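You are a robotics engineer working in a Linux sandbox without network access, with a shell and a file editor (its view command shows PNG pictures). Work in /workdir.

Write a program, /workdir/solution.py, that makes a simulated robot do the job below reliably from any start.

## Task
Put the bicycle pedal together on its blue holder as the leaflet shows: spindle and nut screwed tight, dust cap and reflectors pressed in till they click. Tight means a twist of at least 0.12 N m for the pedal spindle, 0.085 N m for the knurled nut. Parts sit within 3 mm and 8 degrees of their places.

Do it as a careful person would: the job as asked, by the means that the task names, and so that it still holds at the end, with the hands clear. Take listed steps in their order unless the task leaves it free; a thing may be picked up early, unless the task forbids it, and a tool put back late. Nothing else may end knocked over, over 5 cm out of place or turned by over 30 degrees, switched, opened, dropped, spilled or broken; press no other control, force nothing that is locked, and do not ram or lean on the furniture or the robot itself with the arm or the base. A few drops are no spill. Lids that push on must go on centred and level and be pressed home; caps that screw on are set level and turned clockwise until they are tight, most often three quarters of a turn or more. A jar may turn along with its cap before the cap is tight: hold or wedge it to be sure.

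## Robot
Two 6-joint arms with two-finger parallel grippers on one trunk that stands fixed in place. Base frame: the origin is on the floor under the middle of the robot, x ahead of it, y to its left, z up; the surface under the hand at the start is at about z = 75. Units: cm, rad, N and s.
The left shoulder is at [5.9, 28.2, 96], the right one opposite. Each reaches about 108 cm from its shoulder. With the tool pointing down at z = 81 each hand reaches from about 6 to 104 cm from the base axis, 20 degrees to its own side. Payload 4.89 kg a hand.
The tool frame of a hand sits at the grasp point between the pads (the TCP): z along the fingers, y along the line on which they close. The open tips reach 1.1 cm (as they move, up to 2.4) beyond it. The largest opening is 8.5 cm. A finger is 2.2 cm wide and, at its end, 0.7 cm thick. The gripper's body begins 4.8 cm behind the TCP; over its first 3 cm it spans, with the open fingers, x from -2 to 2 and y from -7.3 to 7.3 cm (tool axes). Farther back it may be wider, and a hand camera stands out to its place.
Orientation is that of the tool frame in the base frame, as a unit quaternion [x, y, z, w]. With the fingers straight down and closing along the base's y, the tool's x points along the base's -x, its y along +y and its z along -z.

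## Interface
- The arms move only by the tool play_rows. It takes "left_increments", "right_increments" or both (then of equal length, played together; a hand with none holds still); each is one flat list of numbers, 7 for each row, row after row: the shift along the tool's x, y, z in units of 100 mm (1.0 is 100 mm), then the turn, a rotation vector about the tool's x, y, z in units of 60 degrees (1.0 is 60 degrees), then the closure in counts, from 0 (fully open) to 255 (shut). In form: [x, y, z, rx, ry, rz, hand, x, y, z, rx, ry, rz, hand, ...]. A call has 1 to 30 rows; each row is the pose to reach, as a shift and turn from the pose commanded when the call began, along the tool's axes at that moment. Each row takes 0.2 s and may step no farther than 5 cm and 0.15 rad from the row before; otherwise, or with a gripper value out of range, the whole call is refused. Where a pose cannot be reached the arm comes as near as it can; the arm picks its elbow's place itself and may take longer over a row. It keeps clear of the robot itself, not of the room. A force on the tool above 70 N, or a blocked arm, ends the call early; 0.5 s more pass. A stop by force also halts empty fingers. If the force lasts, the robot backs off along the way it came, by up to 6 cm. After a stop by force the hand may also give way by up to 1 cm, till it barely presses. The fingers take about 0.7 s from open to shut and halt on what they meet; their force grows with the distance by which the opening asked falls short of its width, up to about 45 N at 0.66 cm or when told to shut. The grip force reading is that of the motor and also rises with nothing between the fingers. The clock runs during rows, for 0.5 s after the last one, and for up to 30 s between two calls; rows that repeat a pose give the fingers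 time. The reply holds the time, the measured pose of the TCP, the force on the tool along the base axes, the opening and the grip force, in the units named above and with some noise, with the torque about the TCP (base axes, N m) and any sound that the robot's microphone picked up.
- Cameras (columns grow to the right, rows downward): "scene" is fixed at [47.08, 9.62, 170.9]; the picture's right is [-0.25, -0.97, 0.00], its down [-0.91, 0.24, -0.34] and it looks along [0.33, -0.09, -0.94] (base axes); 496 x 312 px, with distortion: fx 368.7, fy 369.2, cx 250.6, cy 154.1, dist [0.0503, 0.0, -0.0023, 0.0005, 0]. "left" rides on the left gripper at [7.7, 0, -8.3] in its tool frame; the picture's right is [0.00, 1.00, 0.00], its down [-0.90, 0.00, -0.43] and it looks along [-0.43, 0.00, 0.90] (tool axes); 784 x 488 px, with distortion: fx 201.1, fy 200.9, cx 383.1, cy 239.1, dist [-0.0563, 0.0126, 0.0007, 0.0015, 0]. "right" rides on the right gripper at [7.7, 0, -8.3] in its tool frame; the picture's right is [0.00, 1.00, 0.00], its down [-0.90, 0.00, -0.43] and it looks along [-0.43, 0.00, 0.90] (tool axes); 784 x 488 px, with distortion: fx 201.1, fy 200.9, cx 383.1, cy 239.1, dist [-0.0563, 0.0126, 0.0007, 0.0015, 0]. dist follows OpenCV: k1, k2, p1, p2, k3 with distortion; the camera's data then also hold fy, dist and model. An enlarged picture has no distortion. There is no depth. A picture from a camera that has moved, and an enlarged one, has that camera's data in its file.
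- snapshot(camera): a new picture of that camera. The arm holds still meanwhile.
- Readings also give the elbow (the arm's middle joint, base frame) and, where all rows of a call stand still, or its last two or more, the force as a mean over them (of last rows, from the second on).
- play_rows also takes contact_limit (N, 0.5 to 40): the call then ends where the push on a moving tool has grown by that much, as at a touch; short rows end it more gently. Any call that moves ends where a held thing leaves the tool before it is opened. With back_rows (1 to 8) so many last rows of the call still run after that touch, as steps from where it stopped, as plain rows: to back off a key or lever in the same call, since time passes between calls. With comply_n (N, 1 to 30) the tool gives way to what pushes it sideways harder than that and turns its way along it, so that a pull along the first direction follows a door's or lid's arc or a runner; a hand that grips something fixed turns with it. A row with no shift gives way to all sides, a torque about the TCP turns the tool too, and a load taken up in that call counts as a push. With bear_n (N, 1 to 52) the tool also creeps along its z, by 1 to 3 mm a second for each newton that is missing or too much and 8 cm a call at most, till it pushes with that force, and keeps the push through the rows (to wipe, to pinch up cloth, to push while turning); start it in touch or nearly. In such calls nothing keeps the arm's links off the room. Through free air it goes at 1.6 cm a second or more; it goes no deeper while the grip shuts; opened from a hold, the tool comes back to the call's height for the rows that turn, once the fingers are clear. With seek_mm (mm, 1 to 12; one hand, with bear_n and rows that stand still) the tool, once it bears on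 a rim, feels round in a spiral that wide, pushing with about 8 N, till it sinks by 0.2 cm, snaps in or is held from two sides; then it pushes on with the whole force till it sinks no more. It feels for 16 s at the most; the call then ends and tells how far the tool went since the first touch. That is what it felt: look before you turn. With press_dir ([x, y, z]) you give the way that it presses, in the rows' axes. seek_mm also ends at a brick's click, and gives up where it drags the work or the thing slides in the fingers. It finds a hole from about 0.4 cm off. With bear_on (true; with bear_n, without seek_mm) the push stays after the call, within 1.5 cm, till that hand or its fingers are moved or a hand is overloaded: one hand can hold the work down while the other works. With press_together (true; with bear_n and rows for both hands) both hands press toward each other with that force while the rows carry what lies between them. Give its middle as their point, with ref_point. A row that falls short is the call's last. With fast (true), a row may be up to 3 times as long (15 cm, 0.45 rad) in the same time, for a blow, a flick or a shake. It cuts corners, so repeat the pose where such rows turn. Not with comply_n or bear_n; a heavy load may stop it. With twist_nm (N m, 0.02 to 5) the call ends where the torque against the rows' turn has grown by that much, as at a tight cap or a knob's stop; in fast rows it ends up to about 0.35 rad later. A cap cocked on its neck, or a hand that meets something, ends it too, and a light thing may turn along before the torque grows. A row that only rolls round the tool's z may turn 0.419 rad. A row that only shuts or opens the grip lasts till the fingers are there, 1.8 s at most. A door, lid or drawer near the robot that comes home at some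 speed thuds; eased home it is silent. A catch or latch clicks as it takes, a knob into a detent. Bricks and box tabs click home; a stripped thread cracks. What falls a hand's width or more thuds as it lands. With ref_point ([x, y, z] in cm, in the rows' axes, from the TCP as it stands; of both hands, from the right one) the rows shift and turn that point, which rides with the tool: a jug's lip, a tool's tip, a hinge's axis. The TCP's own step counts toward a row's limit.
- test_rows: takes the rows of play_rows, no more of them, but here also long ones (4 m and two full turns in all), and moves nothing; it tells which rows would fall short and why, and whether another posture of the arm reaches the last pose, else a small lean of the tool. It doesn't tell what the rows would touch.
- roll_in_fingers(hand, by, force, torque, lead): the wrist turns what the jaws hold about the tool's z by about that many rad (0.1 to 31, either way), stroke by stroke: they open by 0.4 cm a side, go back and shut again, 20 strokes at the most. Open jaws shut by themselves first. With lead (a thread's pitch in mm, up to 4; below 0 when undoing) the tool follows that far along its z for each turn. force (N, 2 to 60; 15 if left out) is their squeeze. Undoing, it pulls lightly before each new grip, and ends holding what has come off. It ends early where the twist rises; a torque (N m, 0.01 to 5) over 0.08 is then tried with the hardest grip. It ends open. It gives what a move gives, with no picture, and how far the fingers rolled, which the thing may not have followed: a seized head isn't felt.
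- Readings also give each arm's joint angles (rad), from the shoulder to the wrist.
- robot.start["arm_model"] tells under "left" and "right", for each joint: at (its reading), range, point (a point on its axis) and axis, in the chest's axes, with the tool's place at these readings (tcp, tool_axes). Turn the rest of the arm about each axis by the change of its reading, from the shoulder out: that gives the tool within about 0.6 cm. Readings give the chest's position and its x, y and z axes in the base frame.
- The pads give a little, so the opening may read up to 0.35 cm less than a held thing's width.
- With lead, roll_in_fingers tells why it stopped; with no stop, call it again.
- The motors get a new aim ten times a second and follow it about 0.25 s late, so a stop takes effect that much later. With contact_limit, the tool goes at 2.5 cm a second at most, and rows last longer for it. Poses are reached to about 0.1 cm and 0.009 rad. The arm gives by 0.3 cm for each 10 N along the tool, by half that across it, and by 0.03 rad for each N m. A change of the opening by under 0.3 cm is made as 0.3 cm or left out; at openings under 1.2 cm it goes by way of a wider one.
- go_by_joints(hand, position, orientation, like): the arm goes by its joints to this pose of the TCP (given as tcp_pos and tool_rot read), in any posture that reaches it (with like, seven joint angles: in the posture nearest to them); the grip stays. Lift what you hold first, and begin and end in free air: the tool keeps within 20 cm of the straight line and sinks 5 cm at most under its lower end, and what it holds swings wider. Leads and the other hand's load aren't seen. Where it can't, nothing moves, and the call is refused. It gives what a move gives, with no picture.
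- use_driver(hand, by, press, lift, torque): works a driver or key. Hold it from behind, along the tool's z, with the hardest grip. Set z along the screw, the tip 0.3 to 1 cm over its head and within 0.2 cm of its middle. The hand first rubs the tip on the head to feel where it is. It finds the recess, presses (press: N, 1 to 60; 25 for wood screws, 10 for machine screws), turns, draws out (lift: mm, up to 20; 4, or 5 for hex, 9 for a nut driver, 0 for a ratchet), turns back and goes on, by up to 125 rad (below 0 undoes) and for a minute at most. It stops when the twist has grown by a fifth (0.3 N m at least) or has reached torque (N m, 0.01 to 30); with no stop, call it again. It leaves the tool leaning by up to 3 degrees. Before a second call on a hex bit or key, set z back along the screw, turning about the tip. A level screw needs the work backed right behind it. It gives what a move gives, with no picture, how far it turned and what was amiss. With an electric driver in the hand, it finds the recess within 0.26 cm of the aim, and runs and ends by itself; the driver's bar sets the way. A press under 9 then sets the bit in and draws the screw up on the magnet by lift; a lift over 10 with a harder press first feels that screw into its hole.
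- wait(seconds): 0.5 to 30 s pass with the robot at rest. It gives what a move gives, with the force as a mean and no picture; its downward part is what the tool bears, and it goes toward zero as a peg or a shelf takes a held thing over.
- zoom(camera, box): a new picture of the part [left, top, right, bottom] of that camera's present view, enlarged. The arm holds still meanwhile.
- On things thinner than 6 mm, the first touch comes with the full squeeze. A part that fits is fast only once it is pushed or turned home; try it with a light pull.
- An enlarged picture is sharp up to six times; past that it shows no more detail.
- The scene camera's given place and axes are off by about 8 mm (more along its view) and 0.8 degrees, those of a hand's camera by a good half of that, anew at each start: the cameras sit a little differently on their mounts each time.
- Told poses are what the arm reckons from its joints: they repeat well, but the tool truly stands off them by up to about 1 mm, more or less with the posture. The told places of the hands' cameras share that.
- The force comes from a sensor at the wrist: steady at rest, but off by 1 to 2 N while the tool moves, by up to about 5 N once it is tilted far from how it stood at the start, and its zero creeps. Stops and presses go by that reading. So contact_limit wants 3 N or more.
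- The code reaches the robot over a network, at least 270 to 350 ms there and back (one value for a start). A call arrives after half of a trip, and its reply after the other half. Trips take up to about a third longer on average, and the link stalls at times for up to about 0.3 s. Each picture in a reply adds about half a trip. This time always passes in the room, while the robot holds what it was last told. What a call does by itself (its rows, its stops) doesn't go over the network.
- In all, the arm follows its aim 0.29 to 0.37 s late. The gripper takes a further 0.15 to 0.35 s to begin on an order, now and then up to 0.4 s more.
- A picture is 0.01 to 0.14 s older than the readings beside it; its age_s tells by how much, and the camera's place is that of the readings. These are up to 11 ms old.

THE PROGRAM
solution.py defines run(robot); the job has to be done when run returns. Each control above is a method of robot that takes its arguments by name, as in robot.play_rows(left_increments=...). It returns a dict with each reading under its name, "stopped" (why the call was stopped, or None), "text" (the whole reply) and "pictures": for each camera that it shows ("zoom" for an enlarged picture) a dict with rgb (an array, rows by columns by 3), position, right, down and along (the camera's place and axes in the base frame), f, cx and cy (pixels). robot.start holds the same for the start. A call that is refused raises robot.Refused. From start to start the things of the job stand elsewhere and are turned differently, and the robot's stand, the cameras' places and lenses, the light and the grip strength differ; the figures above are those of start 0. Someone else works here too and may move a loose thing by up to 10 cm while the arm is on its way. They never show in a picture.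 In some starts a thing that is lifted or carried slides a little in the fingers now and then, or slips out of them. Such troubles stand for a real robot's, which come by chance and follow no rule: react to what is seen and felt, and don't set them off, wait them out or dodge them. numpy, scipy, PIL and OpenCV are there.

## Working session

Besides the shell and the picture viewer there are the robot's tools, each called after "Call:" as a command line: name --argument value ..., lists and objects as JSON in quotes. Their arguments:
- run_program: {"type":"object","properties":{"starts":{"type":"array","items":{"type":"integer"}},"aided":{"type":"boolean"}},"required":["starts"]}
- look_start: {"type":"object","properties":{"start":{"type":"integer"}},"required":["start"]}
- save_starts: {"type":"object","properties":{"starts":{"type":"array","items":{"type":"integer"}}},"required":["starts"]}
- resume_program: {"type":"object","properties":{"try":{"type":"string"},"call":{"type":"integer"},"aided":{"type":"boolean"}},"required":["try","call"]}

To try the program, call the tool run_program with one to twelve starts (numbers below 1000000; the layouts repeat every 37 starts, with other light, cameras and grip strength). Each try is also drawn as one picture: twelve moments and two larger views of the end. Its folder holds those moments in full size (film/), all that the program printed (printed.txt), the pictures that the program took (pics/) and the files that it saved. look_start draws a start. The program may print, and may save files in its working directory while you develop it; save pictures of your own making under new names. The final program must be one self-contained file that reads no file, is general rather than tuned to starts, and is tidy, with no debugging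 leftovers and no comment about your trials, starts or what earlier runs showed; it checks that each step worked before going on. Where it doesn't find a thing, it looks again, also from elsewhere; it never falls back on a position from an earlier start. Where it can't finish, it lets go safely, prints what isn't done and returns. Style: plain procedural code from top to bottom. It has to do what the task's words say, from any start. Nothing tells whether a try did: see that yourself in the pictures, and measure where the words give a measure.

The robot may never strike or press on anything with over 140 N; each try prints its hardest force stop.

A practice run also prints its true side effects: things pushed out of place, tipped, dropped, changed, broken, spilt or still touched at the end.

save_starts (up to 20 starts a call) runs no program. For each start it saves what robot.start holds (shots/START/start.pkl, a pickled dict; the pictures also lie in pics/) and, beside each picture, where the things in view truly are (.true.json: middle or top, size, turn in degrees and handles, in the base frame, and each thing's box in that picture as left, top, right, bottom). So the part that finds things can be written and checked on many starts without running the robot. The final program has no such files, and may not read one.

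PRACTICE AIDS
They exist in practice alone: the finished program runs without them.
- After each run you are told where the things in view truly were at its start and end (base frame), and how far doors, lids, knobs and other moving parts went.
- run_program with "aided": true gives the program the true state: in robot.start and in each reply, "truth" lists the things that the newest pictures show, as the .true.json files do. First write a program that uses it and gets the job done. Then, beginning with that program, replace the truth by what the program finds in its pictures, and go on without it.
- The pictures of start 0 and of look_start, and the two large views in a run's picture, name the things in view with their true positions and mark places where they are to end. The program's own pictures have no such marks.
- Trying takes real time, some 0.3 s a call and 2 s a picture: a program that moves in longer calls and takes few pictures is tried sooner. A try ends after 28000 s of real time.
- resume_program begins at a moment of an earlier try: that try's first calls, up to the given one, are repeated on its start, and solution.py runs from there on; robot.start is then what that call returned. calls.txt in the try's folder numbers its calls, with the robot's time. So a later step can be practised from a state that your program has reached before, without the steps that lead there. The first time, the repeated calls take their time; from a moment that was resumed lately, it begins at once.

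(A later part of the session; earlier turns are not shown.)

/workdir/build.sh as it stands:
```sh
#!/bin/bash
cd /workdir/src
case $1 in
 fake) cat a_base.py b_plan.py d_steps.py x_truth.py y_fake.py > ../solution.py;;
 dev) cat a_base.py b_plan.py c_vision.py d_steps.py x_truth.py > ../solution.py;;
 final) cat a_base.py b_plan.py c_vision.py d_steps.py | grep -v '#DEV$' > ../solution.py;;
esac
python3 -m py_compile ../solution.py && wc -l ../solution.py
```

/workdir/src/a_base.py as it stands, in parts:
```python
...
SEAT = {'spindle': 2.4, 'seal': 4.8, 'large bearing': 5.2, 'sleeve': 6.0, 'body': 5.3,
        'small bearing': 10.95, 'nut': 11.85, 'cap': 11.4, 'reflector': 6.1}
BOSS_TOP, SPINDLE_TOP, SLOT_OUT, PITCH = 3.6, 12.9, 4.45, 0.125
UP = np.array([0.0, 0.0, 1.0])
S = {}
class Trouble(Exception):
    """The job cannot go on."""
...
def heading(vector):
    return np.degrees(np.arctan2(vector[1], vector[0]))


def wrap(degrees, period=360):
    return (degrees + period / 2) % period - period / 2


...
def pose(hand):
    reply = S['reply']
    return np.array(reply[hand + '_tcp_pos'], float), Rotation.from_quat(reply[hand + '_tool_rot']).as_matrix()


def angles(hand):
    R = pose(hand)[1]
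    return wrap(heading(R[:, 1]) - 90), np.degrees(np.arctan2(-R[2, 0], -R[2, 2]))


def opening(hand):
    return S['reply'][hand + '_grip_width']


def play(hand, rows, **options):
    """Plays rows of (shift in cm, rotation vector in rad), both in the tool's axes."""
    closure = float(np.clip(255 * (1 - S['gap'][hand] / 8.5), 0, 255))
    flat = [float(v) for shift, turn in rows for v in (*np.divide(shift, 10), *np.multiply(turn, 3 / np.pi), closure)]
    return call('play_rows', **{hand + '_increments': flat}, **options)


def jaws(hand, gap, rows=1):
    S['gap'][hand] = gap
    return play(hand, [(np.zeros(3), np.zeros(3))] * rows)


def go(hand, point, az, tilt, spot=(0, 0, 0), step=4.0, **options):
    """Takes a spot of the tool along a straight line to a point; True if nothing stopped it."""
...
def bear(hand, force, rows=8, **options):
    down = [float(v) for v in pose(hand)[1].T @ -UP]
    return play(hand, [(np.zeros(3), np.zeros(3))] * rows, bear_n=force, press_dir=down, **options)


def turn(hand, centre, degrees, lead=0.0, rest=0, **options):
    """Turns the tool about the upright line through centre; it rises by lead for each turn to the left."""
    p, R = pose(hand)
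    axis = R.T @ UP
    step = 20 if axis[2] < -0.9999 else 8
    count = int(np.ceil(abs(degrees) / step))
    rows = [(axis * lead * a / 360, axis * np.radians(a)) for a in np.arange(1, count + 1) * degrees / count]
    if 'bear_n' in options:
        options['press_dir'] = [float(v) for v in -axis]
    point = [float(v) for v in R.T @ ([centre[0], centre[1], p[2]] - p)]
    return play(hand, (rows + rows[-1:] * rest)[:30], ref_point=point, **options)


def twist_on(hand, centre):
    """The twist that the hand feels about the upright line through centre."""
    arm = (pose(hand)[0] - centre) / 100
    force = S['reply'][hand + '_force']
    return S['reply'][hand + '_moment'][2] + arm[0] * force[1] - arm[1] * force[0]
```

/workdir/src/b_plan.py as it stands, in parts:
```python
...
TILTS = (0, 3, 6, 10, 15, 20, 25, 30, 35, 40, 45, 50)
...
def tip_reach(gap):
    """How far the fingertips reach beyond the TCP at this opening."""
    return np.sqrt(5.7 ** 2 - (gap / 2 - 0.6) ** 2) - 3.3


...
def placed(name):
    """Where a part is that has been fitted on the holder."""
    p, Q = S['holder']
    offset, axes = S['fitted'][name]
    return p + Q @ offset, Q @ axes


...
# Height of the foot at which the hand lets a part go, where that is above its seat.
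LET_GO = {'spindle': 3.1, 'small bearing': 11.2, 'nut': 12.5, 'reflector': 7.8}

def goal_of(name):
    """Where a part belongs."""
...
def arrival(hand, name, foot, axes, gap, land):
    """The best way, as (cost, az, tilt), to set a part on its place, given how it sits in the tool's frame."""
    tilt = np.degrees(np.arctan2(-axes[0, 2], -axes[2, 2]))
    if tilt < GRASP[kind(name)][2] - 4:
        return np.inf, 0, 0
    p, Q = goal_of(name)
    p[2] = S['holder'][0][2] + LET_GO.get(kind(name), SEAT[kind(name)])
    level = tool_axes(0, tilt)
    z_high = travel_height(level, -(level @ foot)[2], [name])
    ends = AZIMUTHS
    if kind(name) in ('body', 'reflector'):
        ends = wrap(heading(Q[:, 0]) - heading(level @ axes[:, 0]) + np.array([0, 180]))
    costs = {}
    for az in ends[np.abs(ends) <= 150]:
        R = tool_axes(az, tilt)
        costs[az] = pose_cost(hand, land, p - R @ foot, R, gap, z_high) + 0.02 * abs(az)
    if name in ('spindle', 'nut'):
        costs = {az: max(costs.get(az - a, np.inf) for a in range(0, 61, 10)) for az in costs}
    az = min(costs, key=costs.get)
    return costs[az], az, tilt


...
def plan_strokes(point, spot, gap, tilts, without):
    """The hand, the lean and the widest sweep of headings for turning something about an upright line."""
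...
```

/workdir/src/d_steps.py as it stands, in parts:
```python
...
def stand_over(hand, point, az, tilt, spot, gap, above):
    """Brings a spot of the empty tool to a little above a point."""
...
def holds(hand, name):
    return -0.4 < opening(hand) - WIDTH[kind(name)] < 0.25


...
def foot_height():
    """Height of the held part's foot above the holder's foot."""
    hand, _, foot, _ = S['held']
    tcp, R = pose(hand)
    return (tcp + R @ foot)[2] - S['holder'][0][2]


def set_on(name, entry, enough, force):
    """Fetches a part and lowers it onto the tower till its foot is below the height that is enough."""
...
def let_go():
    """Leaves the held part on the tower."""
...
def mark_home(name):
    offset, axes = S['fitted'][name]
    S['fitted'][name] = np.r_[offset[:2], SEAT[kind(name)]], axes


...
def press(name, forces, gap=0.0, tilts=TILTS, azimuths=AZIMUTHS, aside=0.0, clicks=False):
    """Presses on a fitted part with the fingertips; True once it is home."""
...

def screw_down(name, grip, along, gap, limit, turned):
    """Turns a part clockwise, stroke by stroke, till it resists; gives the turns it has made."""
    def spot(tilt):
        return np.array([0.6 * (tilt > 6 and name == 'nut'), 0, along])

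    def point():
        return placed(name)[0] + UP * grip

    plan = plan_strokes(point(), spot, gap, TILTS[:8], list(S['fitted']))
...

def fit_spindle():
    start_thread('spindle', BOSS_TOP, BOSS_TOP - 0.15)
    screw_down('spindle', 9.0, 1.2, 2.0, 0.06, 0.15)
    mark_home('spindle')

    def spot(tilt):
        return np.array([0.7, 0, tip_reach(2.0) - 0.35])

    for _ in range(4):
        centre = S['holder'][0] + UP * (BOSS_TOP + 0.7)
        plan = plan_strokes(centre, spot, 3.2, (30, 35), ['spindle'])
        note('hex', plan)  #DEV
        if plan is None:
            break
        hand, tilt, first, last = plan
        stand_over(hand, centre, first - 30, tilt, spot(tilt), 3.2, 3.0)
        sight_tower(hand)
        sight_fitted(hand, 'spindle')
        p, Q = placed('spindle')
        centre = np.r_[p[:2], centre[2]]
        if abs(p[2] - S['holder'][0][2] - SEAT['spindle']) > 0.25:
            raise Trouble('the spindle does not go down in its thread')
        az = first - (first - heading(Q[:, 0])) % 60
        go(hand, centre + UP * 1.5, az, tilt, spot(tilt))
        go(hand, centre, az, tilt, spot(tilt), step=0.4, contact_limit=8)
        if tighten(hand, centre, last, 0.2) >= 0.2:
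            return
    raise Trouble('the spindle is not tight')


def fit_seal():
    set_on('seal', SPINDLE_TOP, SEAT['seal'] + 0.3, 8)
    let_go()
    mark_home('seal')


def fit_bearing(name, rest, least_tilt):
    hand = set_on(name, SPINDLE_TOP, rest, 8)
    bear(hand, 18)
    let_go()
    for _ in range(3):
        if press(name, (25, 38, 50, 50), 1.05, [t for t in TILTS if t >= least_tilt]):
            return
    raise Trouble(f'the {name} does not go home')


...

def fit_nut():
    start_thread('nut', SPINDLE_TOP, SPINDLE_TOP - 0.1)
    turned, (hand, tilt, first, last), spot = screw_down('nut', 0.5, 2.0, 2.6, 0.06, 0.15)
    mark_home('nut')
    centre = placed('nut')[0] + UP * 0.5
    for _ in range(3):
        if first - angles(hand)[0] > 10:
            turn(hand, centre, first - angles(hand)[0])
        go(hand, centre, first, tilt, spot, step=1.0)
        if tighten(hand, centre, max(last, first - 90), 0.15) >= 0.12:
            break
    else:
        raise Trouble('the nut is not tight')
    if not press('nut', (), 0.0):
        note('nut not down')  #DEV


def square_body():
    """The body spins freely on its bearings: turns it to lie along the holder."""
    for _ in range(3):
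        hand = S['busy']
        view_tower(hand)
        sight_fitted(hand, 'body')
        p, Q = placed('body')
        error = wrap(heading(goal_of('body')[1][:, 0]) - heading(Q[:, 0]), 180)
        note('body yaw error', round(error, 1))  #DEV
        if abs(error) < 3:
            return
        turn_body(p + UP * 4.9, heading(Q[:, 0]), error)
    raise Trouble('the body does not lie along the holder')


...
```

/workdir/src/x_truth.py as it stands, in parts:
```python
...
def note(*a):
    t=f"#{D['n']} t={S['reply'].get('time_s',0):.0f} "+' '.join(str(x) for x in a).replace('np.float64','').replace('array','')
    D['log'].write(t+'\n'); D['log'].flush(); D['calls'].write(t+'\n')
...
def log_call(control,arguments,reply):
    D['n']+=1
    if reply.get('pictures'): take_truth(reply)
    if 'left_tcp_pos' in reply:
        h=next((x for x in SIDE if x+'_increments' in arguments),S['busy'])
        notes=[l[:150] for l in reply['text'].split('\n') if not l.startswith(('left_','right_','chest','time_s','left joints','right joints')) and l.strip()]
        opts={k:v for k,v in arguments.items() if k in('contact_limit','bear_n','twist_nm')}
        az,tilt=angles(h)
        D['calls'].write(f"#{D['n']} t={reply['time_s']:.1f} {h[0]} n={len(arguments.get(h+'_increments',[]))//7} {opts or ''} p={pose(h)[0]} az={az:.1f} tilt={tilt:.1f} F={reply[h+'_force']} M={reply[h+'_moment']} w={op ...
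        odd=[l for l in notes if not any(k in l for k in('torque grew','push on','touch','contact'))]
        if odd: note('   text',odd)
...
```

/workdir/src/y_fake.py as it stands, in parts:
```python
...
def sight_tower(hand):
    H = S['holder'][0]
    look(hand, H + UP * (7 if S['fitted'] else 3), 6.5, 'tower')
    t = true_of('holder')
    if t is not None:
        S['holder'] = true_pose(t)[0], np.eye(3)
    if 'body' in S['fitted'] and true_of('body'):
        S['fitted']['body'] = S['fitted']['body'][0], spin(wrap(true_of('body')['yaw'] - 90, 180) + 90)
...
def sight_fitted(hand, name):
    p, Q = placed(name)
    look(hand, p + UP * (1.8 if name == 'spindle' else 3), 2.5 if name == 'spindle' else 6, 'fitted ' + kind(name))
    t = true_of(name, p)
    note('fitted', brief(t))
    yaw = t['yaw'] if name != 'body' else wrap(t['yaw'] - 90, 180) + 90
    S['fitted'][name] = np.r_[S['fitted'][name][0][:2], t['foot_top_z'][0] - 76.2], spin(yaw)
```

```bash
cd /workdir/runs; cut -c1-210 020_start0/log.txt; echo; cut -c1-200 020_start19/log.txt
```

```text
#0 t=0 ===== finding the parts
#41 t=56    truth holder:[84.0, 4.0, 78.0] z76.2 y-90 t0
#41 t=56 ===== spindle
#41 t=56 plan spindle ('left', (0.0), 0, ([0., 0., 9.]), ([0. , 0. , 0.9]), 2.0) [87.  19.  76.8]
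#51 t=72 held spindle slide [-0.02 -0.06 -0.02] tilt 0 yaw -60.0 
#54 t=76    text ["stopped in row 4 (left hand): the force on the tool changed by as much as was asked; the commanded pose now lies on the row's line, as far along as th"]
#54 t=76 set spindle foot 3.17 enough 3.45
#56 t=80 started spindle 3.17
#57 t=82 strokes spindle ('left', 0, (90.0), (-150.0))
#62 t=94 stroke spindle 0.82 None
#67 t=107 stroke spindle 1.48 None
#72 t=121 stroke spindle 2.15 None
#77 t=134 stroke spindle 2.82 None
#82 t=146 stroke spindle 3.48 None
#87 t=159 stroke spindle 4.15 None
#92 t=172 stroke spindle 4.82 None
#97 t=186 stroke spindle 5.49 None
#102 t=197 stroke spindle 5.96 stopped in row 10 (left hand): the torque grew by the amount
#103 t=198 hex ('left', 30, (80.0), (-130.0))
#108 t=206 fitted spindle:[84.0, 4.0, 83.9] z78.6 y-35 t0
#113 t=217 twist 15 0.134 2.0
#114 t=219 twist 10 0.184 2.0
#115 t=221 twist 6 0.242 2.0
#117 t=222    truth spindle:[84.0, 4.0, 83.9] z78.6 y-55 t0 | holder:[84.0, 4.0, 78.0] z76.2 y-90 t0
#117 t=222 ===== seal ring
#117 t=222 plan seal ('left', (0.0), 25, ([0. , 0. , 0.2]), ([0. , 0. , 1.9]), 3.5) [78.  26.  77.2]
#128 t=239 held seal slide [ 0.01 -0.03  0.05] tilt 0 yaw -90.0 
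#131 t=247 set seal foot 4.8 enough 5.1
#133 t=249    truth seal:[84.0, 4.0, 81.2] z81.0 y-90 t0 | spindle:[84.0, 4.0, 83.9] z78.6 y-55 t0 | holder:[84.0, 4.0, 78.0] z76.2 y-90 t0
#133 t=249 ===== large bearing
#133 t=249 plan large bearing ('left', (0.0), 20, ([0. , 0. , 0.4]), ([0. , 0. , 1.9]), 3.4000000000000004) [87. 33. 77.]
#144 t=266 held large bearing slide [-0.05 -0.07 -0.05] tilt 0 yaw -91.0 
#147 t=274    text ["stopped in row 22 (left hand): the force on the tool changed by as much as was asked; the commanded pose now lies on the row's line, as far along as t"]
#147 t=274 set large bearing foot 5.77 enough 6.3
#155 t=291    text ["stopped in row 5 (left hand): the force on the tool changed by as much as was asked; the commanded pose now lies on the row's line, as far along as th"]
#156 t=293 press large bearing 25 0.32 False
#157 t=296 press large bearing 38 0.27 False
#158 t=298    text ['stops so far: 1, the hardest at 70 N', 'stopped in row 8 (left hand): the force on the tool passed its limit at 70 N (the readings are from after the stop); the commanded pose is now the me
#158 t=298 press large bearing 50 0.01 False
#159 t=301    text ['stops so far: 1, the hardest at 70 N']
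#159 t=301 press large bearing 50 -0.03 False
#159 t=301 pressed large bearing ('left', (0.0), 25) -0.03 False
#160 t=302    text ['stops so far: 1, the hardest at 70 N']
#161 t=303    text ['stops so far: 1, the hardest at 70 N']
#162 t=305    text ['stops so far: 1, the hardest at 70 N']
#163 t=305    truth seal:[84.1, 4.0, 81.2] z81.0 y-92 t0 | large bearing:[84.1, 4.0, 81.8] z81.4 y-91 t0 | holder:[84.1, 4.0, 78.0] z76.2 y-90 t0
#163 t=305 ===== sleeve
#163 t=305 plan sleeve ('left', (-30.0), 15, ([0., 0., 4.]), ([0. , 0. , 1.2]), 2.5999999999999996) [92.5  2.4 76.2]
#164 t=307    text ['stops so far: 1, the hardest at 70 N']
#165 t=309    text ['stops so far: 1, the hardest at 70 N']
#166 t=311    text ['stops so far: 1, the hardest at 70 N']
#168 t=313    text ['stops so far: 1, the hardest at 70 N']
#169 t=315    text ['stops so far: 1, the hardest at 70 N']
#171 t=317    text ['stops so far: 1, the hardest at 70 N']
#172 t=319    text ['stops so far: 1, the hardest at 70 N']
#173 t=321    text ['stops so far: 1, the hardest at 70 N']
#174 t=321 held sleeve slide [-0.03 -0.06  0.01] tilt 1 yaw -131.0 
#176 t=324    text ['stops so far: 1, the hardest at 70 N']
#177 t=329    text ['stops so far: 1, the hardest at 70 N', "stopped in row 20 (left hand): the force on the tool changed by as much as was asked; the commanded pose now lies on the row's line, as far along as 
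#177 t=329 set sleeve foot 6.0 enough 6.25
#178 t=330    text ['stops so far: 1, the hardest at 70 N']
#179 t=330    truth large bearing:[84.1, 4.0, 81.8] z81.4 y-91 t0 | sleeve:[84.1, 4.0, 84.7] z82.2 y-130 t0 | holder:[84.1, 4.0, 78.0] z76.2 y-90 t0
#179 t=330 ===== body
#179 t=330 plan body ('right', (66.0), 10, ([0. , 0. , 5.1]), ([0. , 0. , 1.4]), 4.0) [ 92.3 -15.6  76.2]
#180 t=332    text ['stops so far: 1, the hardest at 70 N']
#181 t=337    text ['stops so far: 1, the hardest at 70 N']
#182 t=342    text ['stops so far: 1, the hardest at 70 N']
#183 t=343    text ['stops so far: 1, the hardest at 70 N']
#185 t=345    text ['stops so far: 1, the hardest at 70 N']
#186 t=347    text ['stops so far: 1, the hardest at 70 N']
#188 t=350    text ['stops so far: 1, the hardest at 70 N']
#189 t=352    text ['stops so far: 1, the hardest at 70 N']
#190 t=354    text ['stops so far: 1, the hardest at 70 N']
#191 t=354 held body slide [-0.04 -0.03 -0.04] tilt 0 yaw 90.0 
#193 t=356    text ['stops so far: 1, the hardest at 70 N']
#194 t=361    text ['stops so far: 1, the hardest at 70 N']
#194 t=361 set body foot 5.3 enough 5.55
#195 t=363    text ['stops so far: 1, the hardest at 70 N']
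#196 t=363    truth sleeve:[84.1, 4.0, 84.7] z82.2 y-129 t0 | body:[84.1, 4.0, 84.6] z81.5 y89 t0 | holder:[84.1, 4.0, 78.0] z76.2 y-90 t0
#196 t=363 ===== small bearing
#196 t=363 plan small bearing None [78. -9. 77.]
#196 t=363 STOPPED no hand can bring the small bearing from where it is to its place
#197 t=363    truth sleeve:[84.1, 4.0, 84.7] z82.2 y-129 t0 | body:[84.1, 4.0, 84.6] z81.5 y89 t0 | holder:[84.1, 4.0, 78.0] z76.2 y-90 t0
#198 t=367    text ['stops so far: 1, the hardest at 70 N']
#199 t=368    text ['stops so far: 1, the hardest at 70 N']
#200 t=372    text ['stops so far: 1, the hardest at 70 N']

#0 t=0 ===== finding the parts
#32 t=42    truth holder:[89.0, 4.0, 78.0] z76.2 y-90 t0
#32 t=42 ===== spindle
#32 t=42 plan spindle ('left', (0.0), 6, ([0., 0., 9.]), ([0. , 0. , 0.9]), 2.0) [92.  19.  76.8]
#42 t=57 held spindle slide [-0.   -0.01 -0.02] tilt 0 yaw -80.0 
#45 t=61    text ["stopped in row 4 (left hand): the force on the tool changed by as much as was asked; the commanded pose now lies on the row's line, as far along as th"]
#45 t=61 set spindle foot 3.19 enough 3.45
#47 t=65 started spindle 3.17
#48 t=67 strokes spindle ('left', 15, (50.0), (-100.0))
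#53 t=82 stroke spindle 0.57 None
#58 t=99 stroke spindle 0.98 stopped in row 19 (left hand): the torque grew by the amount
#63 t=114 stroke spindle 1.4 stopped in row 19 (left hand): the torque grew by the amount
#68 t=130 stroke spindle 1.8 stopped in row 19 (left hand): the torque grew by the amount
#69 t=131 hex ('left', 30, (60.0), (-110.0))
#74 t=139 fitted spindle:[89.0, 4.0, 84.4] z79.2 y-7 t0
#74 t=139 STOPPED the spindle does not go down in its thread
#75 t=139    truth spindle:[89.0, 4.0, 84.4] z79.2 y-7 t0 | holder:[89.0, 4.0, 78.0] z76.2 y-90 t0
```

```bash
cd /workdir/runs; sed -i "s/'stops so far[^']*',\? \?//" 020_start*/moves.txt; grep -E "^#(5[2-9]|6[0-8]) t=[0-9.]* [lr] " 020_start19/moves.txt | cut -c1-175; echo; grep -E "^#(10[2-9]|11[0-6]|14[7-9]|15[0-9]|16[0-2]) t=[0-9.]* [lr] " 020_start0/moves.txt | cut -c1-175; grep -E "press|twist|stroke spindle [56]" 020_start6/log.txt | grep -v text | cut -c1-150; grep -B4 -A1 "passed its limit" 020_start6/moves.txt | grep " [lr] n=" | cut -c1-175
```

```text
#52 t=74.4 l n=1  p=[88.81  3.85 89.5 ] az=50.2 tilt=14.9 F=[-0.7, 0.1, 0.5] M=[0.13, 0.09, 0.05] w=0.81 g=39.2 
#53 t=81.9 l n=19 {'twist_nm': 0.06} p=[89.    4.2  89.46] az=-100.2 tilt=14.7 F=[-4.3, 0.7, -0.2] M=[0.0, 0.15, 0.03] w=0.81 g=39.7 
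#54 t=83.8 l n=1  p=[89.    4.21 89.46] az=-100.4 tilt=14.7 F=[-0.1, 0.7, -0.2] M=[-0.11, 0.02, 0.01] w=1.96 g=0.0 
#55 t=88.6 l n=19  p=[88.99  3.81 89.51] az=50.3 tilt=14.8 F=[0.3, -0.6, 0.2] M=[0.09, 0.06, 0.02] w=1.96 g=0.0 
#56 t=89.7 l n=1  p=[88.85  3.71 89.38] az=50.2 tilt=15.1 F=[0.7, -0.7, 0.2] M=[0.1, 0.09, 0.02] w=1.96 g=0.2 
#57 t=91.4 l n=1  p=[88.8   3.78 89.4 ] az=50.3 tilt=15.0 F=[-2.1, 1.1, 0.5] M=[0.09, 0.04, 0.07] w=0.81 g=39.3 
#58 t=98.6 l n=19 {'twist_nm': 0.06} p=[89.02  4.27 89.33] az=-99.8 tilt=15.3 F=[-1.0, -0.3, 0.2] M=[-0.01, -0.03, 0.05] w=0.81 g=39.9 ['stopped in row 19 (left hand): the tor
#59 t=100.1 l n=1  p=[89.02  4.27 89.33] az=-99.8 tilt=15.3 F=[-0.7, 0.2, -0.1] M=[-0.02, -0.08, 0.04] w=1.96 g=0.1 
#60 t=104.9 l n=19  p=[88.79  3.75 89.38] az=50.0 tilt=15.1 F=[0.2, -0.8, 0.5] M=[0.09, 0.05, 0.03] w=1.96 g=0.1 
#61 t=106.0 l n=1  p=[88.79  3.77 89.37] az=50.0 tilt=15.1 F=[0.4, -1.0, 0.4] M=[0.12, 0.07, 0.04] w=1.96 g=0.2 
#62 t=107.7 l n=1  p=[88.78  3.78 89.37] az=50.0 tilt=15.1 F=[-0.3, -0.5, 0.4] M=[0.14, 0.04, 0.05] w=0.81 g=39.7 
#63 t=113.7 l n=19 {'twist_nm': 0.06} p=[89.04  4.27 89.34] az=-100.3 tilt=15.2 F=[-2.1, 0.2, -0.2] M=[-0.09, -0.07, 0.04] w=0.81 g=39.8 ['stopped in row 19 (left hand): the t
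#64 t=115.3 l n=1  p=[89.04  4.27 89.34] az=-100.3 tilt=15.2 F=[-0.5, 0.6, -0.3] M=[-0.12, -0.07, 0.06] w=1.96 g=0.1 
#65 t=120.0 l n=19  p=[88.84  3.79 89.33] az=50.2 tilt=15.3 F=[0.4, -0.6, 0.2] M=[0.07, 0.05, 0.03] w=1.96 g=0.1 
#66 t=121.1 l n=1  p=[88.83  3.79 89.37] az=49.7 tilt=15.0 F=[0.2, -0.7, 0.1] M=[0.09, 0.04, 0.04] w=1.96 g=0.0 
#67 t=122.9 l n=1  p=[88.81  3.8  89.35] az=49.7 tilt=15.0 F=[-0.4, -0.4, 0.3] M=[0.14, 0.06, 0.06] w=0.81 g=39.4 
#68 t=129.6 l n=19 {'twist_nm': 0.06} p=[89.    4.25 89.33] az=-92.3 tilt=15.2 F=[-2.6, -0.3, 0.3] M=[-0.07, -0.05, 0.0] w=0.81 g=39.0 ['stopped in row 19 (left hand): the tor

#102 t=196.8 l n=12 {'twist_nm': 0.06} p=[83.99  3.99 88.88] az=-80.0 tilt=-0.5 F=[-0.6, -0.3, 0.2] M=[-0.02, -0.06, -0.08] w=0.76 g=44.6 ['stopped in row 10 (left hand): the 
#103 t=198.4 l n=1  p=[84.    3.99 88.88] az=-79.7 tilt=-0.5 F=[0.0, -0.2, 0.4] M=[0.02, 0.0, -0.02] w=1.96 g=0.0 
#104 t=199.8 l n=2  p=[84.01  3.98 92.56] az=-79.7 tilt=-0.5 F=[0.2, -0.9, -0.3] M=[0.13, 0.03, -0.03] w=1.96 g=0.0 
#105 t=204.9 l n=20  p=[83.74  3.66 92.86] az=50.3 tilt=30.1 F=[-1.1, 0.0, -0.7] M=[0.07, -0.23, -0.19] w=3.16 g=0.0 
#106 t=206.5 l n=3  p=[83.71  3.65 85.6 ] az=50.1 tilt=30.1 F=[-1.8, 0.0, -0.4] M=[0.04, -0.3, -0.21] w=3.16 g=0.1 
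#109 t=209.5 l n=4  p=[83.57  3.89 84.11] az=24.6 tilt=29.9 F=[-0.8, -0.5, -0.8] M=[0.12, -0.21, -0.09] w=3.16 g=0.1 
#110 t=211.3 l n=4 {'contact_limit': 8} p=[83.68  3.83 82.55] az=25.2 tilt=29.9 F=[-0.7, -0.4, -0.5] M=[0.11, -0.17, -0.09] w=3.16 g=0.0 
#111 t=213.1 l n=4  p=[83.67  3.83 82.56] az=25.2 tilt=29.9 F=[-0.8, -0.6, -0.6] M=[0.14, -0.18, -0.07] w=3.16 g=0.0 
#112 t=215.1 l n=3  p=[83.67  3.84 82.56] az=25.2 tilt=29.9 F=[-1.2, 0.2, -0.5] M=[0.12, -0.19, -0.07] w=2.0 g=44.7 
#113 t=217.1 l n=5  p=[83.65  3.9  82.57] az=15.4 tilt=29.9 F=[0.2, -1.2, -0.7] M=[0.13, -0.13, 0.06] w=2.0 g=45.3 
#114 t=218.9 l n=4  p=[83.64  3.94 82.56] az=10.4 tilt=29.9 F=[0.3, -1.3, -1.0] M=[0.12, -0.08, 0.11] w=2.0 g=45.2 
#115 t=220.8 l n=4  p=[83.64  3.96 82.58] az=5.5 tilt=29.9 F=[0.6, -0.8, -0.8] M=[0.13, -0.02, 0.17] w=2.0 g=44.7 
#116 t=222.3 l n=1  p=[83.64  3.96 82.59] az=5.5 tilt=29.9 F=[0.2, -0.6, -1.0] M=[0.12, -0.08, -0.02] w=3.21 g=0.0 
#147 t=274.4 l n=22 {'contact_limit': 8} p=[83.37  4.01 84.08] az=0.2 tilt=19.8 F=[-0.2, -0.6, 0.9] M=[0.09, -0.1, 0.0] w=2.2 g=44.5 ["stopped in row 22 (left hand): the force
#148 t=277.0 l n=8 {'bear_n': 18} p=[83.37  3.98 83.99] az=0.2 tilt=20.3 F=[-3.7, 1.1, 18.0] M=[0.19, -0.02, 0.04] w=2.2 g=45.0 
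#149 t=278.9 l n=1  p=[83.44  3.98 83.98] az=0.3 tilt=20.3 F=[0.3, -0.5, -0.9] M=[0.09, -0.01, -0.01] w=3.08 g=0.1 
#150 t=280.5 l n=3  p=[83.42  3.97 91.78] az=0.2 tilt=19.9 F=[0.9, -0.9, -1.5] M=[0.14, 0.03, 0.0] w=3.08 g=0.0 
#151 t=281.7 l n=1  p=[83.4   3.98 92.79] az=0.4 tilt=19.9 F=[0.0, -0.1, -1.1] M=[0.03, -0.06, -0.05] w=3.08 g=0.1 
#152 t=283.6 l n=1  p=[83.86  4.   94.02] az=-0.2 tilt=24.8 F=[0.6, -0.1, -1.1] M=[0.05, 0.0, -0.05] w=1.08 g=0.0 
#153 t=284.8 l n=1  p=[83.92  3.99 93.93] az=-0.2 tilt=24.7 F=[0.1, -0.7, -1.0] M=[0.12, -0.06, 0.0] w=1.08 g=0.0 
#154 t=289.0 l n=16 {'contact_limit': 8} p=[83.94  3.98 86.11] az=0.2 tilt=25.2 F=[0.2, -0.7, -0.7] M=[0.14, -0.03, 0.01] w=1.08 g=0.0 
#155 t=290.8 l n=5 {'contact_limit': 5} p=[83.96  4.   85.32] az=0.2 tilt=25.2 F=[0.6, -0.5, 0.2] M=[0.1, 0.01, -0.01] w=1.08 g=0.0 ["stopped in row 5 (left hand): the force o
#156 t=293.4 l n=8 {'bear_n': 25} p=[84.04  3.97 85.11] az=0.3 tilt=26.1 F=[-1.8, 1.5, 24.9] M=[0.14, -0.02, -0.03] w=1.08 g=0.3 
#157 t=296.0 l n=8 {'bear_n': 38} p=[84.    3.96 85.06] az=0.2 tilt=26.3 F=[-5.0, 2.6, 37.7] M=[0.23, 0.05, -0.04] w=1.08 g=0.4 
#158 t=298.3 l n=8 {'bear_n': 50} p=[83.96  3.92 84.8 ] az=0.1 tilt=26.2 F=[-2.1, 0.3, 3.2] M=[0.15, 0.0, 0.0] w=1.08 g=0.1 ['stopped in row 8 (left hand): the force on the to
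#159 t=300.9 l n=8 {'bear_n': 50} p=[83.95  3.92 84.76] az=0.2 tilt=27.5 F=[-11.4, 3.7, 49.4] M=[0.3, 0.14, 0.0] w=1.12 g=1.8 []
#160 t=302.1 l n=1  p=[83.98  3.92 84.78] az=0.2 tilt=26.8 F=[-7.8, 1.3, 26.4] M=[0.24, 0.04, 0.0] w=1.12 g=1.4 []
#161 t=303.4 l n=1  p=[84.07  3.94 84.82] az=0.1 tilt=26.2 F=[-1.4, -1.2, 1.9] M=[0.17, -0.02, 0.02] w=1.08 g=0.0 []
#162 t=304.6 l n=1  p=[84.05  3.96 86.07] az=0.1 tilt=26.2 F=[0.4, -0.2, -1.0] M=[0.06, -0.02, -0.06] w=1.08 g=0.0 []
#105 t=189 stroke spindle 5.54 None
#110 t=199 stroke spindle 5.77 stopped in row 6 (right hand): the torque grew by the amount
#121 t=217 twist 120 -0.018 2.0
#122 t=219 twist 110 0.013 2.0
#123 t=221 twist 100 0.015 2.0
#124 t=223 twist 90 0.008 2.0
#125 t=225 twist 80 0.082 2.0
#126 t=226 twist 75 0.1 2.0
#127 t=228 twist 70 0.177 2.0
#128 t=230 twist 65 0.179 2.0
#129 t=232 twist 60 0.201 2.0
#171 t=307 press large bearing 25 0.66 False
#172 t=310 press large bearing 38 0.42 False
#173 t=312 press large bearing 50 0.11 False
#174 t=315 press large bearing 50 0.06 False
#174 t=315 pressed large bearing ('left', (0.0), 25) 0.06 False
#171 t=307.0 l n=8 {'bear_n': 25} p=[83.87 -6.03 85.46] az=-0.1 tilt=25.7 F=[-3.5, 2.3, 24.7] M=[0.16, 0.21, 0.02] w=1.08 g=0.2 
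#172 t=309.5 l n=8 {'bear_n': 38} p=[83.93 -6.07 85.21] az=-0.1 tilt=26.4 F=[-3.1, 3.3, 38.1] M=[0.22, 0.17, 0.02] w=1.12 g=1.2 
#173 t=312.2 l n=8 {'bear_n': 50} p=[83.91 -6.11 84.9 ] az=-0.1 tilt=26.3 F=[-1.7, 0.2, 4.6] M=[0.05, 0.19, 0.03] w=1.08 g=0.5 ['stopped in row 8 (left hand): the force on the
```

```bash
cd /workdir/runs; cut -c1-200 012_start0/log.txt | head -40; echo; cut -c1-190 013_start0/log.txt | head -30; echo;  cut -c1-190 015_start0/log.txt | head -36; grep -A1 "passed its limit" 020_start6/moves.txt | head -1 | cut -c170-600
```

```text
time_s: 270.4
left_tcp_pos: [83.22, 4.44, 84.11]
left_tool_rot: [0.209, 0.953, -0.049, 0.213]
left_force: [1.2, -1.1, 0.2]
left_moment: [0.1, 0.15, -0.01]
left_grip_width: 2.2
left_grasp_force: 45.1
left_joint angles: [0.276, 0.873, 0.0, 1.281, 2.587, 1.501, -0.141]
left_elbow: [37.09, 32.52, 123.29]
right_tcp_pos: [79.95, -14.0, 88.01]
right_tool_rot: [-0.492, 0.853, 0.088, 0.151]
right_force: [-0.4, 0.2, 0.0]
right_moment: [-0.06, -0.05, -0.01]
right_grip_width: 8.53
right_grasp_force: 0.0
right_joint angles: [0.105, 0.714, 0.0, 1.377, 2.302, 1.288, -0.911]
right_elbow: [33.62, -38.39, 128.09]
left joints allow a turn about the tool's z of: [2.793, -3.142]
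chest position: [-0.01, 0.0, 96.0]
chest axes: [[1.0, 0.0, 0.0], [0.0, 1.0, 0.0], [0.0, 0.0, 1.0]]
stopped in row 17 (left hand): the force on the tool changed by as much as was asked; the commanded pose now lies on the row's line, as far along as the tool got
#1 t=273.0 press 5 p=[83.21  4.44 84.1 ] e=[-0.01  0.   -0.01] er=[-0.1 -0.1 -0. ] F=[-0.4 -0.4  6.1] M=[0.1  0.12 0.  ] w=2.2 g=44.7 None []
       []
82.38349067073524
   truth [('seal ring', [84.0, 4.0, 81.2], -116.0, 0, [81.0, 81.4]), ('large bearing', [84.0, 4.0, 82.4], -115.0, 1, [82.0, 82.8]), ('pedal holder', [84.0, 4.0, 78.0], -90.0, 0, [76.2, 79.8])]
#3 t=276.2 press 10 p=[83.21  4.44 84.1 ] e=[0. 0. 0.] er=[-0.2 -0.3 -0. ] F=[-0.8 -0.1  9.6] M=[ 0.08  0.15 -0.02] w=2.2 g=44.4 None []
       []
82.38695339296456
   truth [('seal ring', [84.0, 4.0, 81.2], -116.0, 0, [81.0, 81.4]), ('large bearing', [84.0, 4.0, 82.4], -115.0, 1, [82.0, 82.8]), ('pedal holder', [84.0, 4.0, 78.0], -90.0, 0, [76.2, 79.8])]
#5 t=279.3 press 15 p=[83.21  4.44 84.09] e=[ 0.    0.   -0.01] er=[-0.1 -0.5 -0. ] F=[-1.6  0.2 14.4] M=[ 0.06  0.18 -0.02] w=2.2 g=45.0 None []
       []
82.37816078441182
   truth [('seal ring', [84.0, 4.0, 81.2], -116.0, 0, [81.0, 81.4]), ('large bearing', [84.0, 4.0, 82.4], -115.0, 1, [82.0, 82.8]), ('pedal holder', [84.0, 4.0, 78.0], -90.0, 0, [76.2, 79.8])]
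#7 t=282.5 press 20 p=[83.21  4.43 84.08] e=[ 0.   -0.01 -0.01] er=[-0.3 -0.7 -0. ] F=[-2.6  0.9 19. ] M=[ 0.01  0.14 -0.05] w=2.2 g=44.8 None []
       []
82.3716663168227
   truth [('seal ring', [84.0, 4.0, 81.2], -116.0, 0, [81.0, 81.4]), ('large bearing', [84.0, 4.0, 82.4], -115.0, 1, [82.0, 82.8]), ('pedal holder', [84.0, 4.0, 78.0], -90.0, 0, [76.2, 79.8])]
#9 t=285.6 press 30 p=[83.2   4.41 83.52] e=[-0.01 -0.02 -0.56] er=[-0.4 -1.1 -0. ] F=[-6.5 -0.5 28.9] M=[ 0.04  0.04 -0.01] w=2.2 g=44.3 None []
       []
81.81840849495806

#1 t=275.6 twist p=[83.2   4.41 83.9 ] e=[-0.02 -0.03 -0.21] er=[-0.3 -0.3 -0.1] F=[-1.5 -0.8  7.4] M=[ 0.13  0.06 -0.06] w=2.2 g=45.3 None []
82.18325030391868
   truth [('large bearing', [84.0, 4.0, 82.2], -115.0, 1, [81.7, 82.6])]
#3 t=281.4 twist p=[83.18  4.41 83.57] e=[-0.02  0.   -0.33] er=[ 0.1 -0.2  0. ] F=[-1.4 -2.3 10.9] M=[ 0.08  0.05 -0.12] w=2.2 g=44.6 None []
81.8560093100635
   truth [('large bearing', [84.0, 4.0, 81.8], -115.0, 0, [81.4, 82.2])]
#5 t=283.5 up p=[83.18  4.4  83.57] e=[ 0.   -0.01 -0.12] er=[-0.   0.   0.1] F=[-1.  -2.6  9.6] M=[ 0.13  0.07 -0.05] w=2.2 g=45.0 None []
81.85608800892192
#6 t=285.1 up p=[83.19  4.41 83.58] e=[ 0.01  0.   -0.23] er=[-0.   0.   0.1] F=[-0.7 -2.6  7.5] M=[ 0.09  0.03 -0.04] w=2.2 g=45.0 None []
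81.86608800892192
#7 t=286.7 up p=[83.19  4.41 83.58] e=[ 0.01  0.   -0.35] er=[0.1 0.1 0.3] F=[-0.2 -2.8  6.2] M=[ 0.11  0.06 -0.04] w=2.2 g=45.0 None []
81.86391255297313
#8 t=288.3 up p=[83.19  4.41 83.58] e=[ 0.01  0.   -0.47] er=[0.1 0.1 0.3] F=[-0.1 -2.7  4.5] M=[ 0.07  0.04 -0.03] w=2.2 g=44.7 None []
81.86391255297313
#9 t=290.0 up p=[83.2   4.41 83.58] e=[ 0.02  0.   -0.59] er=[0.1 0.2 0.3] F=[ 0.8 -3.3  1.2] M=[ 0.05  0.06 -0.03] w=2.2 g=44.4 None []
81.86236173841414
#10 t=291.6 up p=[83.2   4.4  83.58] e=[ 0.02 -0.01 -0.71] er=[0.2 0.4 0.2] F=[ 1.5 -1.2 -0.9] M=[ 0.06  0.09 -0.03] w=2.2 g=45.0 None []
81.8592778514841
#11 t=293.2 up p=[83.2   4.41 83.58] e=[ 0.02  0.   -0.83] er=[0.2 0.4 0.2] F=[ 1.1 -3.8 -2.8] M=[ 0.09  0.1  -0.01] w=2.2 g=45.1 None []
81.8592778514841
#12 t=294.8 up p=[83.2   4.4  83.59] e=[ 0.02 -0.01 -0.94] er=[0.3 0.6 0.3] F=[ 0.2 -1.2 -6.9] M=[0.13 0.09 0.  ] w=2.2 g=45.0 None []
81.86706955966561
#13 t=296.0 set p=[83.31  4.46 83.64] e=[ 0.088  0.041 -1.282] er=[0.2 0.8 0.2] F=[  1.   -1.6 -15.3] M=[0.13 0.29 0.01] w=2.2 g=45.2 None []
   truth [('large bearing', [84.1, 4.1, 81.9], -115.0, 1, [81.5, 82.4])]
   truth [('large bearing', [84.1, 4.1, 81.8], -115.0, 1, [81.4, 82.3])]
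   truth [('large bearing', [84.1, 4.1, 81.8], -115.0, 1, [81.4, 82.3])]
#20 t=304.8 open p=[83.34  4.43 83.61] e=[ 0.118  0.011 -1.312] er=[0.2 0.8 0.2] F=[ 1.3 -0.7 -0.4] M=[ 0.11  0.16 -0.01] w=3.16 g=0.0 None []
   truth [('large bearing', [84.1, 4.1, 81.8], -115.0, 1, [81.4, 82.3])]

#3 t=413.3 over p=[84.1   4.09 92.17] az=-20.1 tilt=0.2 side=0.1 F=[-0.6 -0.4  0.4] M=[ 0.06 -0.08 -0.01] w=0.99 g=0.0 []
#4 t=415.1 down p=[84.12  4.1  91.32] az=-20.1 tilt=0.1 side=0.1 F=[-0.4 -0.4  1.9] M=[0.06 0.01 0.  ] w=0.99 g=0.0 ['stopped in row 5 (left hand): the force on the tool changed by as much a
   part [84.121  4.105 88.92 ]
#5 t=418.1 press 20 p=[84.11  4.08 91.29] az=-20.0 tilt=0.4 side=0.2 F=[-2.   0.7 19.6] M=[0.06 0.08 0.  ] w=0.99 g=0.1 []
[84.125  4.082 88.89 ]
   truth [('small bearing', [84.2, 4.1, 88.5], -97.0, 1, [88.1, 88.9])]
#7 t=421.6 press 30 p=[84.11  4.1  90.57] az=-20.1 tilt=0.5 side=0.2 F=[-4.   0.8 26. ] M=[0.1 0.1 0. ] w=0.99 g=0.2 []
[84.13   4.101 88.17 ]
   truth [('small bearing', [84.2, 4.1, 87.8], -97.0, 0, [87.4, 88.2])]
#9 t=425.2 press 35 p=[84.09  4.06 90.29] az=-20.1 tilt=0.6 side=0.2 F=[-5.5  1.6 34.7] M=[0.13 0.07 0.  ] w=1.04 g=0.6 []
[84.114  4.061 87.89 ]
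   truth [('small bearing', [84.2, 4.1, 87.5], -97.0, 0, [87.1, 87.9])]
#11 t=428.7 press 40 p=[84.08  4.06 90.28] az=-20.1 tilt=0.7 side=0.2 F=[-6.1  1.9 39.4] M=[0.12 0.13 0.  ] w=1.04 g=1.8 []
[84.109  4.06  87.88 ]
   truth [('small bearing', [84.2, 4.1, 87.5], -97.0, 0, [87.1, 87.9])]
#14 t=431.0 up p=[84.08  4.12 90.86] az=-20.0 tilt=0.2 side=0.1 F=[ 0.  -0.3  0.5] M=[ 0.04  0.   -0.02] w=0.99 g=0.0 []
   truth [('pedal body', [84.2, 4.1, 84.5], 89.0, 0, [81.5, 87.6]), ('small bearing', [84.2, 4.1, 87.5], -97.0, 0, [87.1, 87.9])]
#20 t=438.1 at nut p=[ 79.59 -13.7   93.14] az=-34.6 tilt=10.8 side=-6.0 F=[22.4 51.3 -2.3] M=[-3.49  1.79 -0.85] w=2.76 g=0.1 ['left hand out of reach, approached as far as the arm can: row
#22 t=440.2 grip p=[ 79.43 -14.07  93.62] az=-35.2 tilt=11.3 side=-6.3 F=[16.7 48.4  4.9] M=[-3.79  1.69 -0.98] w=0.0 g=36.0 []
#24 t=441.9 lift p=[ 79.43 -14.07  93.61] az=-35.2 tilt=11.3 side=-6.3 F=[16.7 48.1  5.1] M=[-3.75  1.69 -0.98] w=0.0 g=35.7 ['left hand out of reach, approached as far as the arm can: row 1
#25 t=444.8 over p=[82.17  2.89 94.23] az=-33.9 tilt=8.4 side=5.9 F=[-0.1 -0.3  0.1] M=[ 0.04 -0.02 -0.02] w=0.0 g=36.1 []
#26 t=446.1 over p=[83.87  4.36 91.96] az=-35.0 tilt=8.1 side=0.4 F=[ 0.4 -0.6  0.1] M=[ 0.1   0.06 -0.01] w=0.0 g=36.3 []
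#28 t=448.3 down p=[83.85  4.32 91.49] az=-35.0 tilt=8.1 side=0.4 F=[ 0.3 -0.3  1.8] M=[0.07 0.12 0.  ] w=0.0 g=36.1 ['stopped in row 4 (left hand): the force on the tool changed by as much 
   part [84.087  4.17  89.51 ]
   truth [('knurled nut', [78.0, -17.0, 77.2], -90.0, 0, [76.8, 77.7])]
#31 t=451.0 press 4 p=[83.8   4.34 91.48] az=-35.0 tilt=8.2 side=0.4 F=[ 0.1 -0.1  3.7] M=[0.05 0.06 0.  ] w=0.0 g=34.5 []
   truth [('knurled nut', [78.0, -17.0, 77.2], -90.0, 0, [76.8, 77.7])]
#33 t=454.9 twist p=[84.04  4.44 91.46] az=-95.1 tilt=8.1 side=0.4 F=[ 0.  -0.5  4.4] M=[0.14 0.12 0.01] w=0.0 g=34.8 []
[84.027  4.158 89.48 ]
   truth [('knurled nut', [78.0, -17.0, 77.2], -90.0, 0, [76.8, 77.7])]
#36 t=458.7 open p=[84.07  4.57 91.25] az=-95.1 tilt=8.4 side=0.3 F=[ 0.4 -1.   0.7] M=[0.13 0.06 0.02] w=2.6 g=0.0 []
   truth [('knurled nut', [78.0, -17.0, 77.2], -90.0, 0, [76.8, 77.7])]
#39 t=463.4 back p=[84.04  4.24 91.32] az=168.8 tilt=4.6 side=3.5 F=[ 0.3 -0.4  0.7] M=[0.05 0.05 0.01] w=2.6 g=0.0 ['left hand out of reach, approached as far as the arm can: row 13 (row 13
#40 t=465.2 grip p=[84.06  4.28 91.47] az=168.9 tilt=4.6 side=3.5 F=[0.  0.3 4. ] M=[0.06 0.05 0.  ] w=0.0 g=36.3 []
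#41 t=466.4 twist p=[84.05  4.27 91.47] az=169.0 tilt=4.5 side=3.4 F=[0.  2.1 4.6] M=[0.05 0.03 0.01] w=0.0 g=34.6 ['left hand out of reach, approached as far as the arm can: row 1 (row 1: j
   truth [('pedal spindle', [84.1, 4.1, 83.9], -76.0, 0, [78.6, 89.1]), ('knurled nut', [78.0, -17.0, 77.2], -90.0, 0, [76.8, 77.7])]
on the tool passed its limit at 94 N (the readings are from after the stop); the commanded pose is now the mea']
```

```bash
cd /workdir/src; python3 - <<'E'
import re
def sub(f,a,b,n=1):
    s=open(f).read(); assert a in s,(f,a); open(f,'w').write(s.replace(a,b) if n==0 else s.replace(a,b,n))
def between(f,a,b,new):
    s=open(f).read(); i=s.index(a); j=s.index(b,i); open(f,'w').write(s[:i]+new+s[j:])
sub('b_plan.py',"'small bearing': 11.2","'small bearing': 12.0")
sub('b_plan.py',"if name in ('spindle', 'nut'):","if name in ('spindle', 'large bearing', 'small bearing', 'nut'):")
sub('x_truth.py',"'left joints','right joints'))","'left joints','right joints','stops so far'))")
sub('x_truth.py',"('torque grew','push on','touch','contact')","('torque grew','changed by as much')")
sub('a_base.py',"def turn(hand, centre, degrees, lead=0.0, rest=0, **options):","def turn(hand, centre, degrees, lead=0.0, rest=0, step=20, **options):")
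sub('a_base.py',"    step = 20 if axis[2] < -0.9999 else 8\n    count = int(np.ceil(abs(degrees) / step))","    count = int(np.ceil(abs(degrees) / (step if axis[2] < -0.9999 else min(step, 8))))")
between('d_steps.py','def screw_down','def fit_spindle','''def screw_down(name, grip, spot, gap):
    """Turns a part clockwise, stroke by stroke, till it resists; gives the hand and its sweep."""
    def point():
        return placed(name)[0] + UP * grip

    plan = plan_strokes(point(), spot, gap, TILTS[:8], list(S['fitted']))
    note('strokes', name, plan)  #DEV
    if plan is None:
        raise Trouble(f'no hand can turn the {name}')
    hand, tilt, first, last = plan
    tcp, R = pose(hand)
    if np.linalg.norm(tcp + R @ spot(tilt) - point()) < 1.5 and first >= angles(hand)[0] >= last:
        go(hand, point(), angles(hand)[0], tilt, spot(tilt))
    else:
        stand_over(hand, point(), first, tilt, spot(tilt), gap, 4.5)
        sight_tower(hand)
    balks = 0
    while balks < 3:
        swing_back(hand, point(), first, tilt, spot(tilt))
        jaws(hand, 0)
        if not holds(hand, name):
            jaws(hand, gap)
            raise Trouble(f'the {name} is not where it was set')
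        stopped = turn(hand, point(), last - first, PITCH, twist_nm=0.08)['stopped']
        made = wrap(first - angles(hand)[0] - 120) + 120
        S['turns'] += made / 360
        offset, axes = S['fitted'][name]
        S['fitted'][name] = np.r_[offset[:2], max(SEAT[name], offset[2] - PITCH * made / 360)], axes
        note('stroke', name, round(S['turns'], 2), stopped and stopped[:60])  #DEV
        jaws(hand, gap)
        balks = balks + 1 if made < 30 else 0
        if S['turns'] > 7 or (stopped and S['turns'] > 5):
            break
    return plan


def swing_back(hand, point, az, tilt, spot):
    """Turns the open jaws back around what stands between them."""
    if az - angles(hand)[0] > 10:
        turn(hand, point, az - angles(hand)[0])
    go(hand, point, az, tilt, spot, step=1.0)


def steady_twist(hand, centre):
    readings = []
    for _ in range(4):
        play(hand, [(np.zeros(3), np.zeros(3))] * 2)
        readings.append(twist_on(hand, centre))
    return np.mean(readings)


def tighten(hand, centre, last, aim):
    """Shuts the jaws and turns clockwise in small steps, at most to the heading last; gives the twist reached."""
    gap = S['gap'][hand]
    zero = steady_twist(hand, centre)
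    jaws(hand, 0)
    twist = 0.0
    while twist < aim and angles(hand)[0] - 5 > last:
        turn(hand, centre, -4 if twist > 0.05 else -8, rest=3)
        twist = twist_on(hand, centre) - zero
        if twist > aim - 0.03:
            twist = steady_twist(hand, centre) - zero
        note('twist', round(angles(hand)[0]), round(twist, 3), opening(hand))  #DEV
    loaded = steady_twist(hand, centre)
    jaws(hand, gap)
    twist = loaded - steady_twist(hand, centre)
    note('tightened', round(twist, 3))  #DEV
    return twist


def twist_in(hand, name, force):
    """Gives the held part a sixth of a turn clockwise under a push, and lets go."""
    bear(hand, force, rows=4)
    turn(hand, goal_of(name)[0], -55, step=4, bear_n=force)
    note('twisted in', name, round(foot_height(), 2))  #DEV
    S['turns'] = 55 / 360
    let_go()


''')
between('d_steps.py','def fit_spindle','def fit_seal','''def fit_spindle():
    def shaft_spot(tilt):
        return np.array([0, 0, 1.2])

    def hex_spot(tilt):
        return np.array([0.7, 0, tip_reach(2.0) - 0.35])

    twist_in(set_on('spindle', BOSS_TOP, BOSS_TOP - 0.15, 5), 'spindle', 4)
    screw_down('spindle', 9.0, shaft_spot, 2.0)
    for _ in range(6):
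        centre = S['holder'][0] + UP * (BOSS_TOP + 0.7)
        plan = plan_strokes(centre, hex_spot, 3.2, (30, 35), ['spindle'])
        note('hex', plan)  #DEV
        if plan is None:
            break
        hand, tilt, first, last = plan
        stand_over(hand, centre, first - 30, tilt, hex_spot(tilt), 3.2, 3.0)
        sight_tower(hand)
        sight_fitted(hand, 'spindle')
        p, Q = placed('spindle')
        if p[2] - S['holder'][0][2] > SEAT['spindle'] + 0.2:
            screw_down('spindle', 9.0, shaft_spot, 2.0)
            continue
        centre = np.r_[p[:2], centre[2]]
        az = first - (first - heading(Q[:, 0])) % 60
        go(hand, centre + UP * 1.5, az, tilt, hex_spot(tilt))
        go(hand, centre, az, tilt, hex_spot(tilt), step=0.4, contact_limit=8)
        if tighten(hand, centre, last, 0.2) > 0.165:
            return mark_home('spindle')
    raise Trouble('the spindle is not tight')


''')
sub('d_steps.py',"""    bear(hand, 18)
    let_go()
""","""    twist_in(hand, name, 0.45 * S['reply'][hand + '_grasp_force'])
""")
sub('d_steps.py',"(25, 38, 50, 50)","(22, 29, 36, 43, 50)")
between('d_steps.py','def fit_nut','def square_body','''def fit_nut():
    def spot(tilt):
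        return np.array([0.6 * (tilt > 6), 0, 2.0])

    twist_in(set_on('nut', SPINDLE_TOP, SPINDLE_TOP - 0.1, 5), 'nut', 4)
    for again in range(5):
        hand, tilt, first, last = screw_down('nut', 0.5, spot, 2.6)
        centre = placed('nut')[0] + UP * 0.5
        swing_back(hand, centre, first, tilt, spot(tilt))
        if tighten(hand, centre, max(last, first - 70), 0.15) > (0.115 if again else 0.13):
            if press('nut', ()):
                return
    raise Trouble('the nut is not tight')


''')
E
../build.sh fake
```

```text
1048 ../solution.py
```

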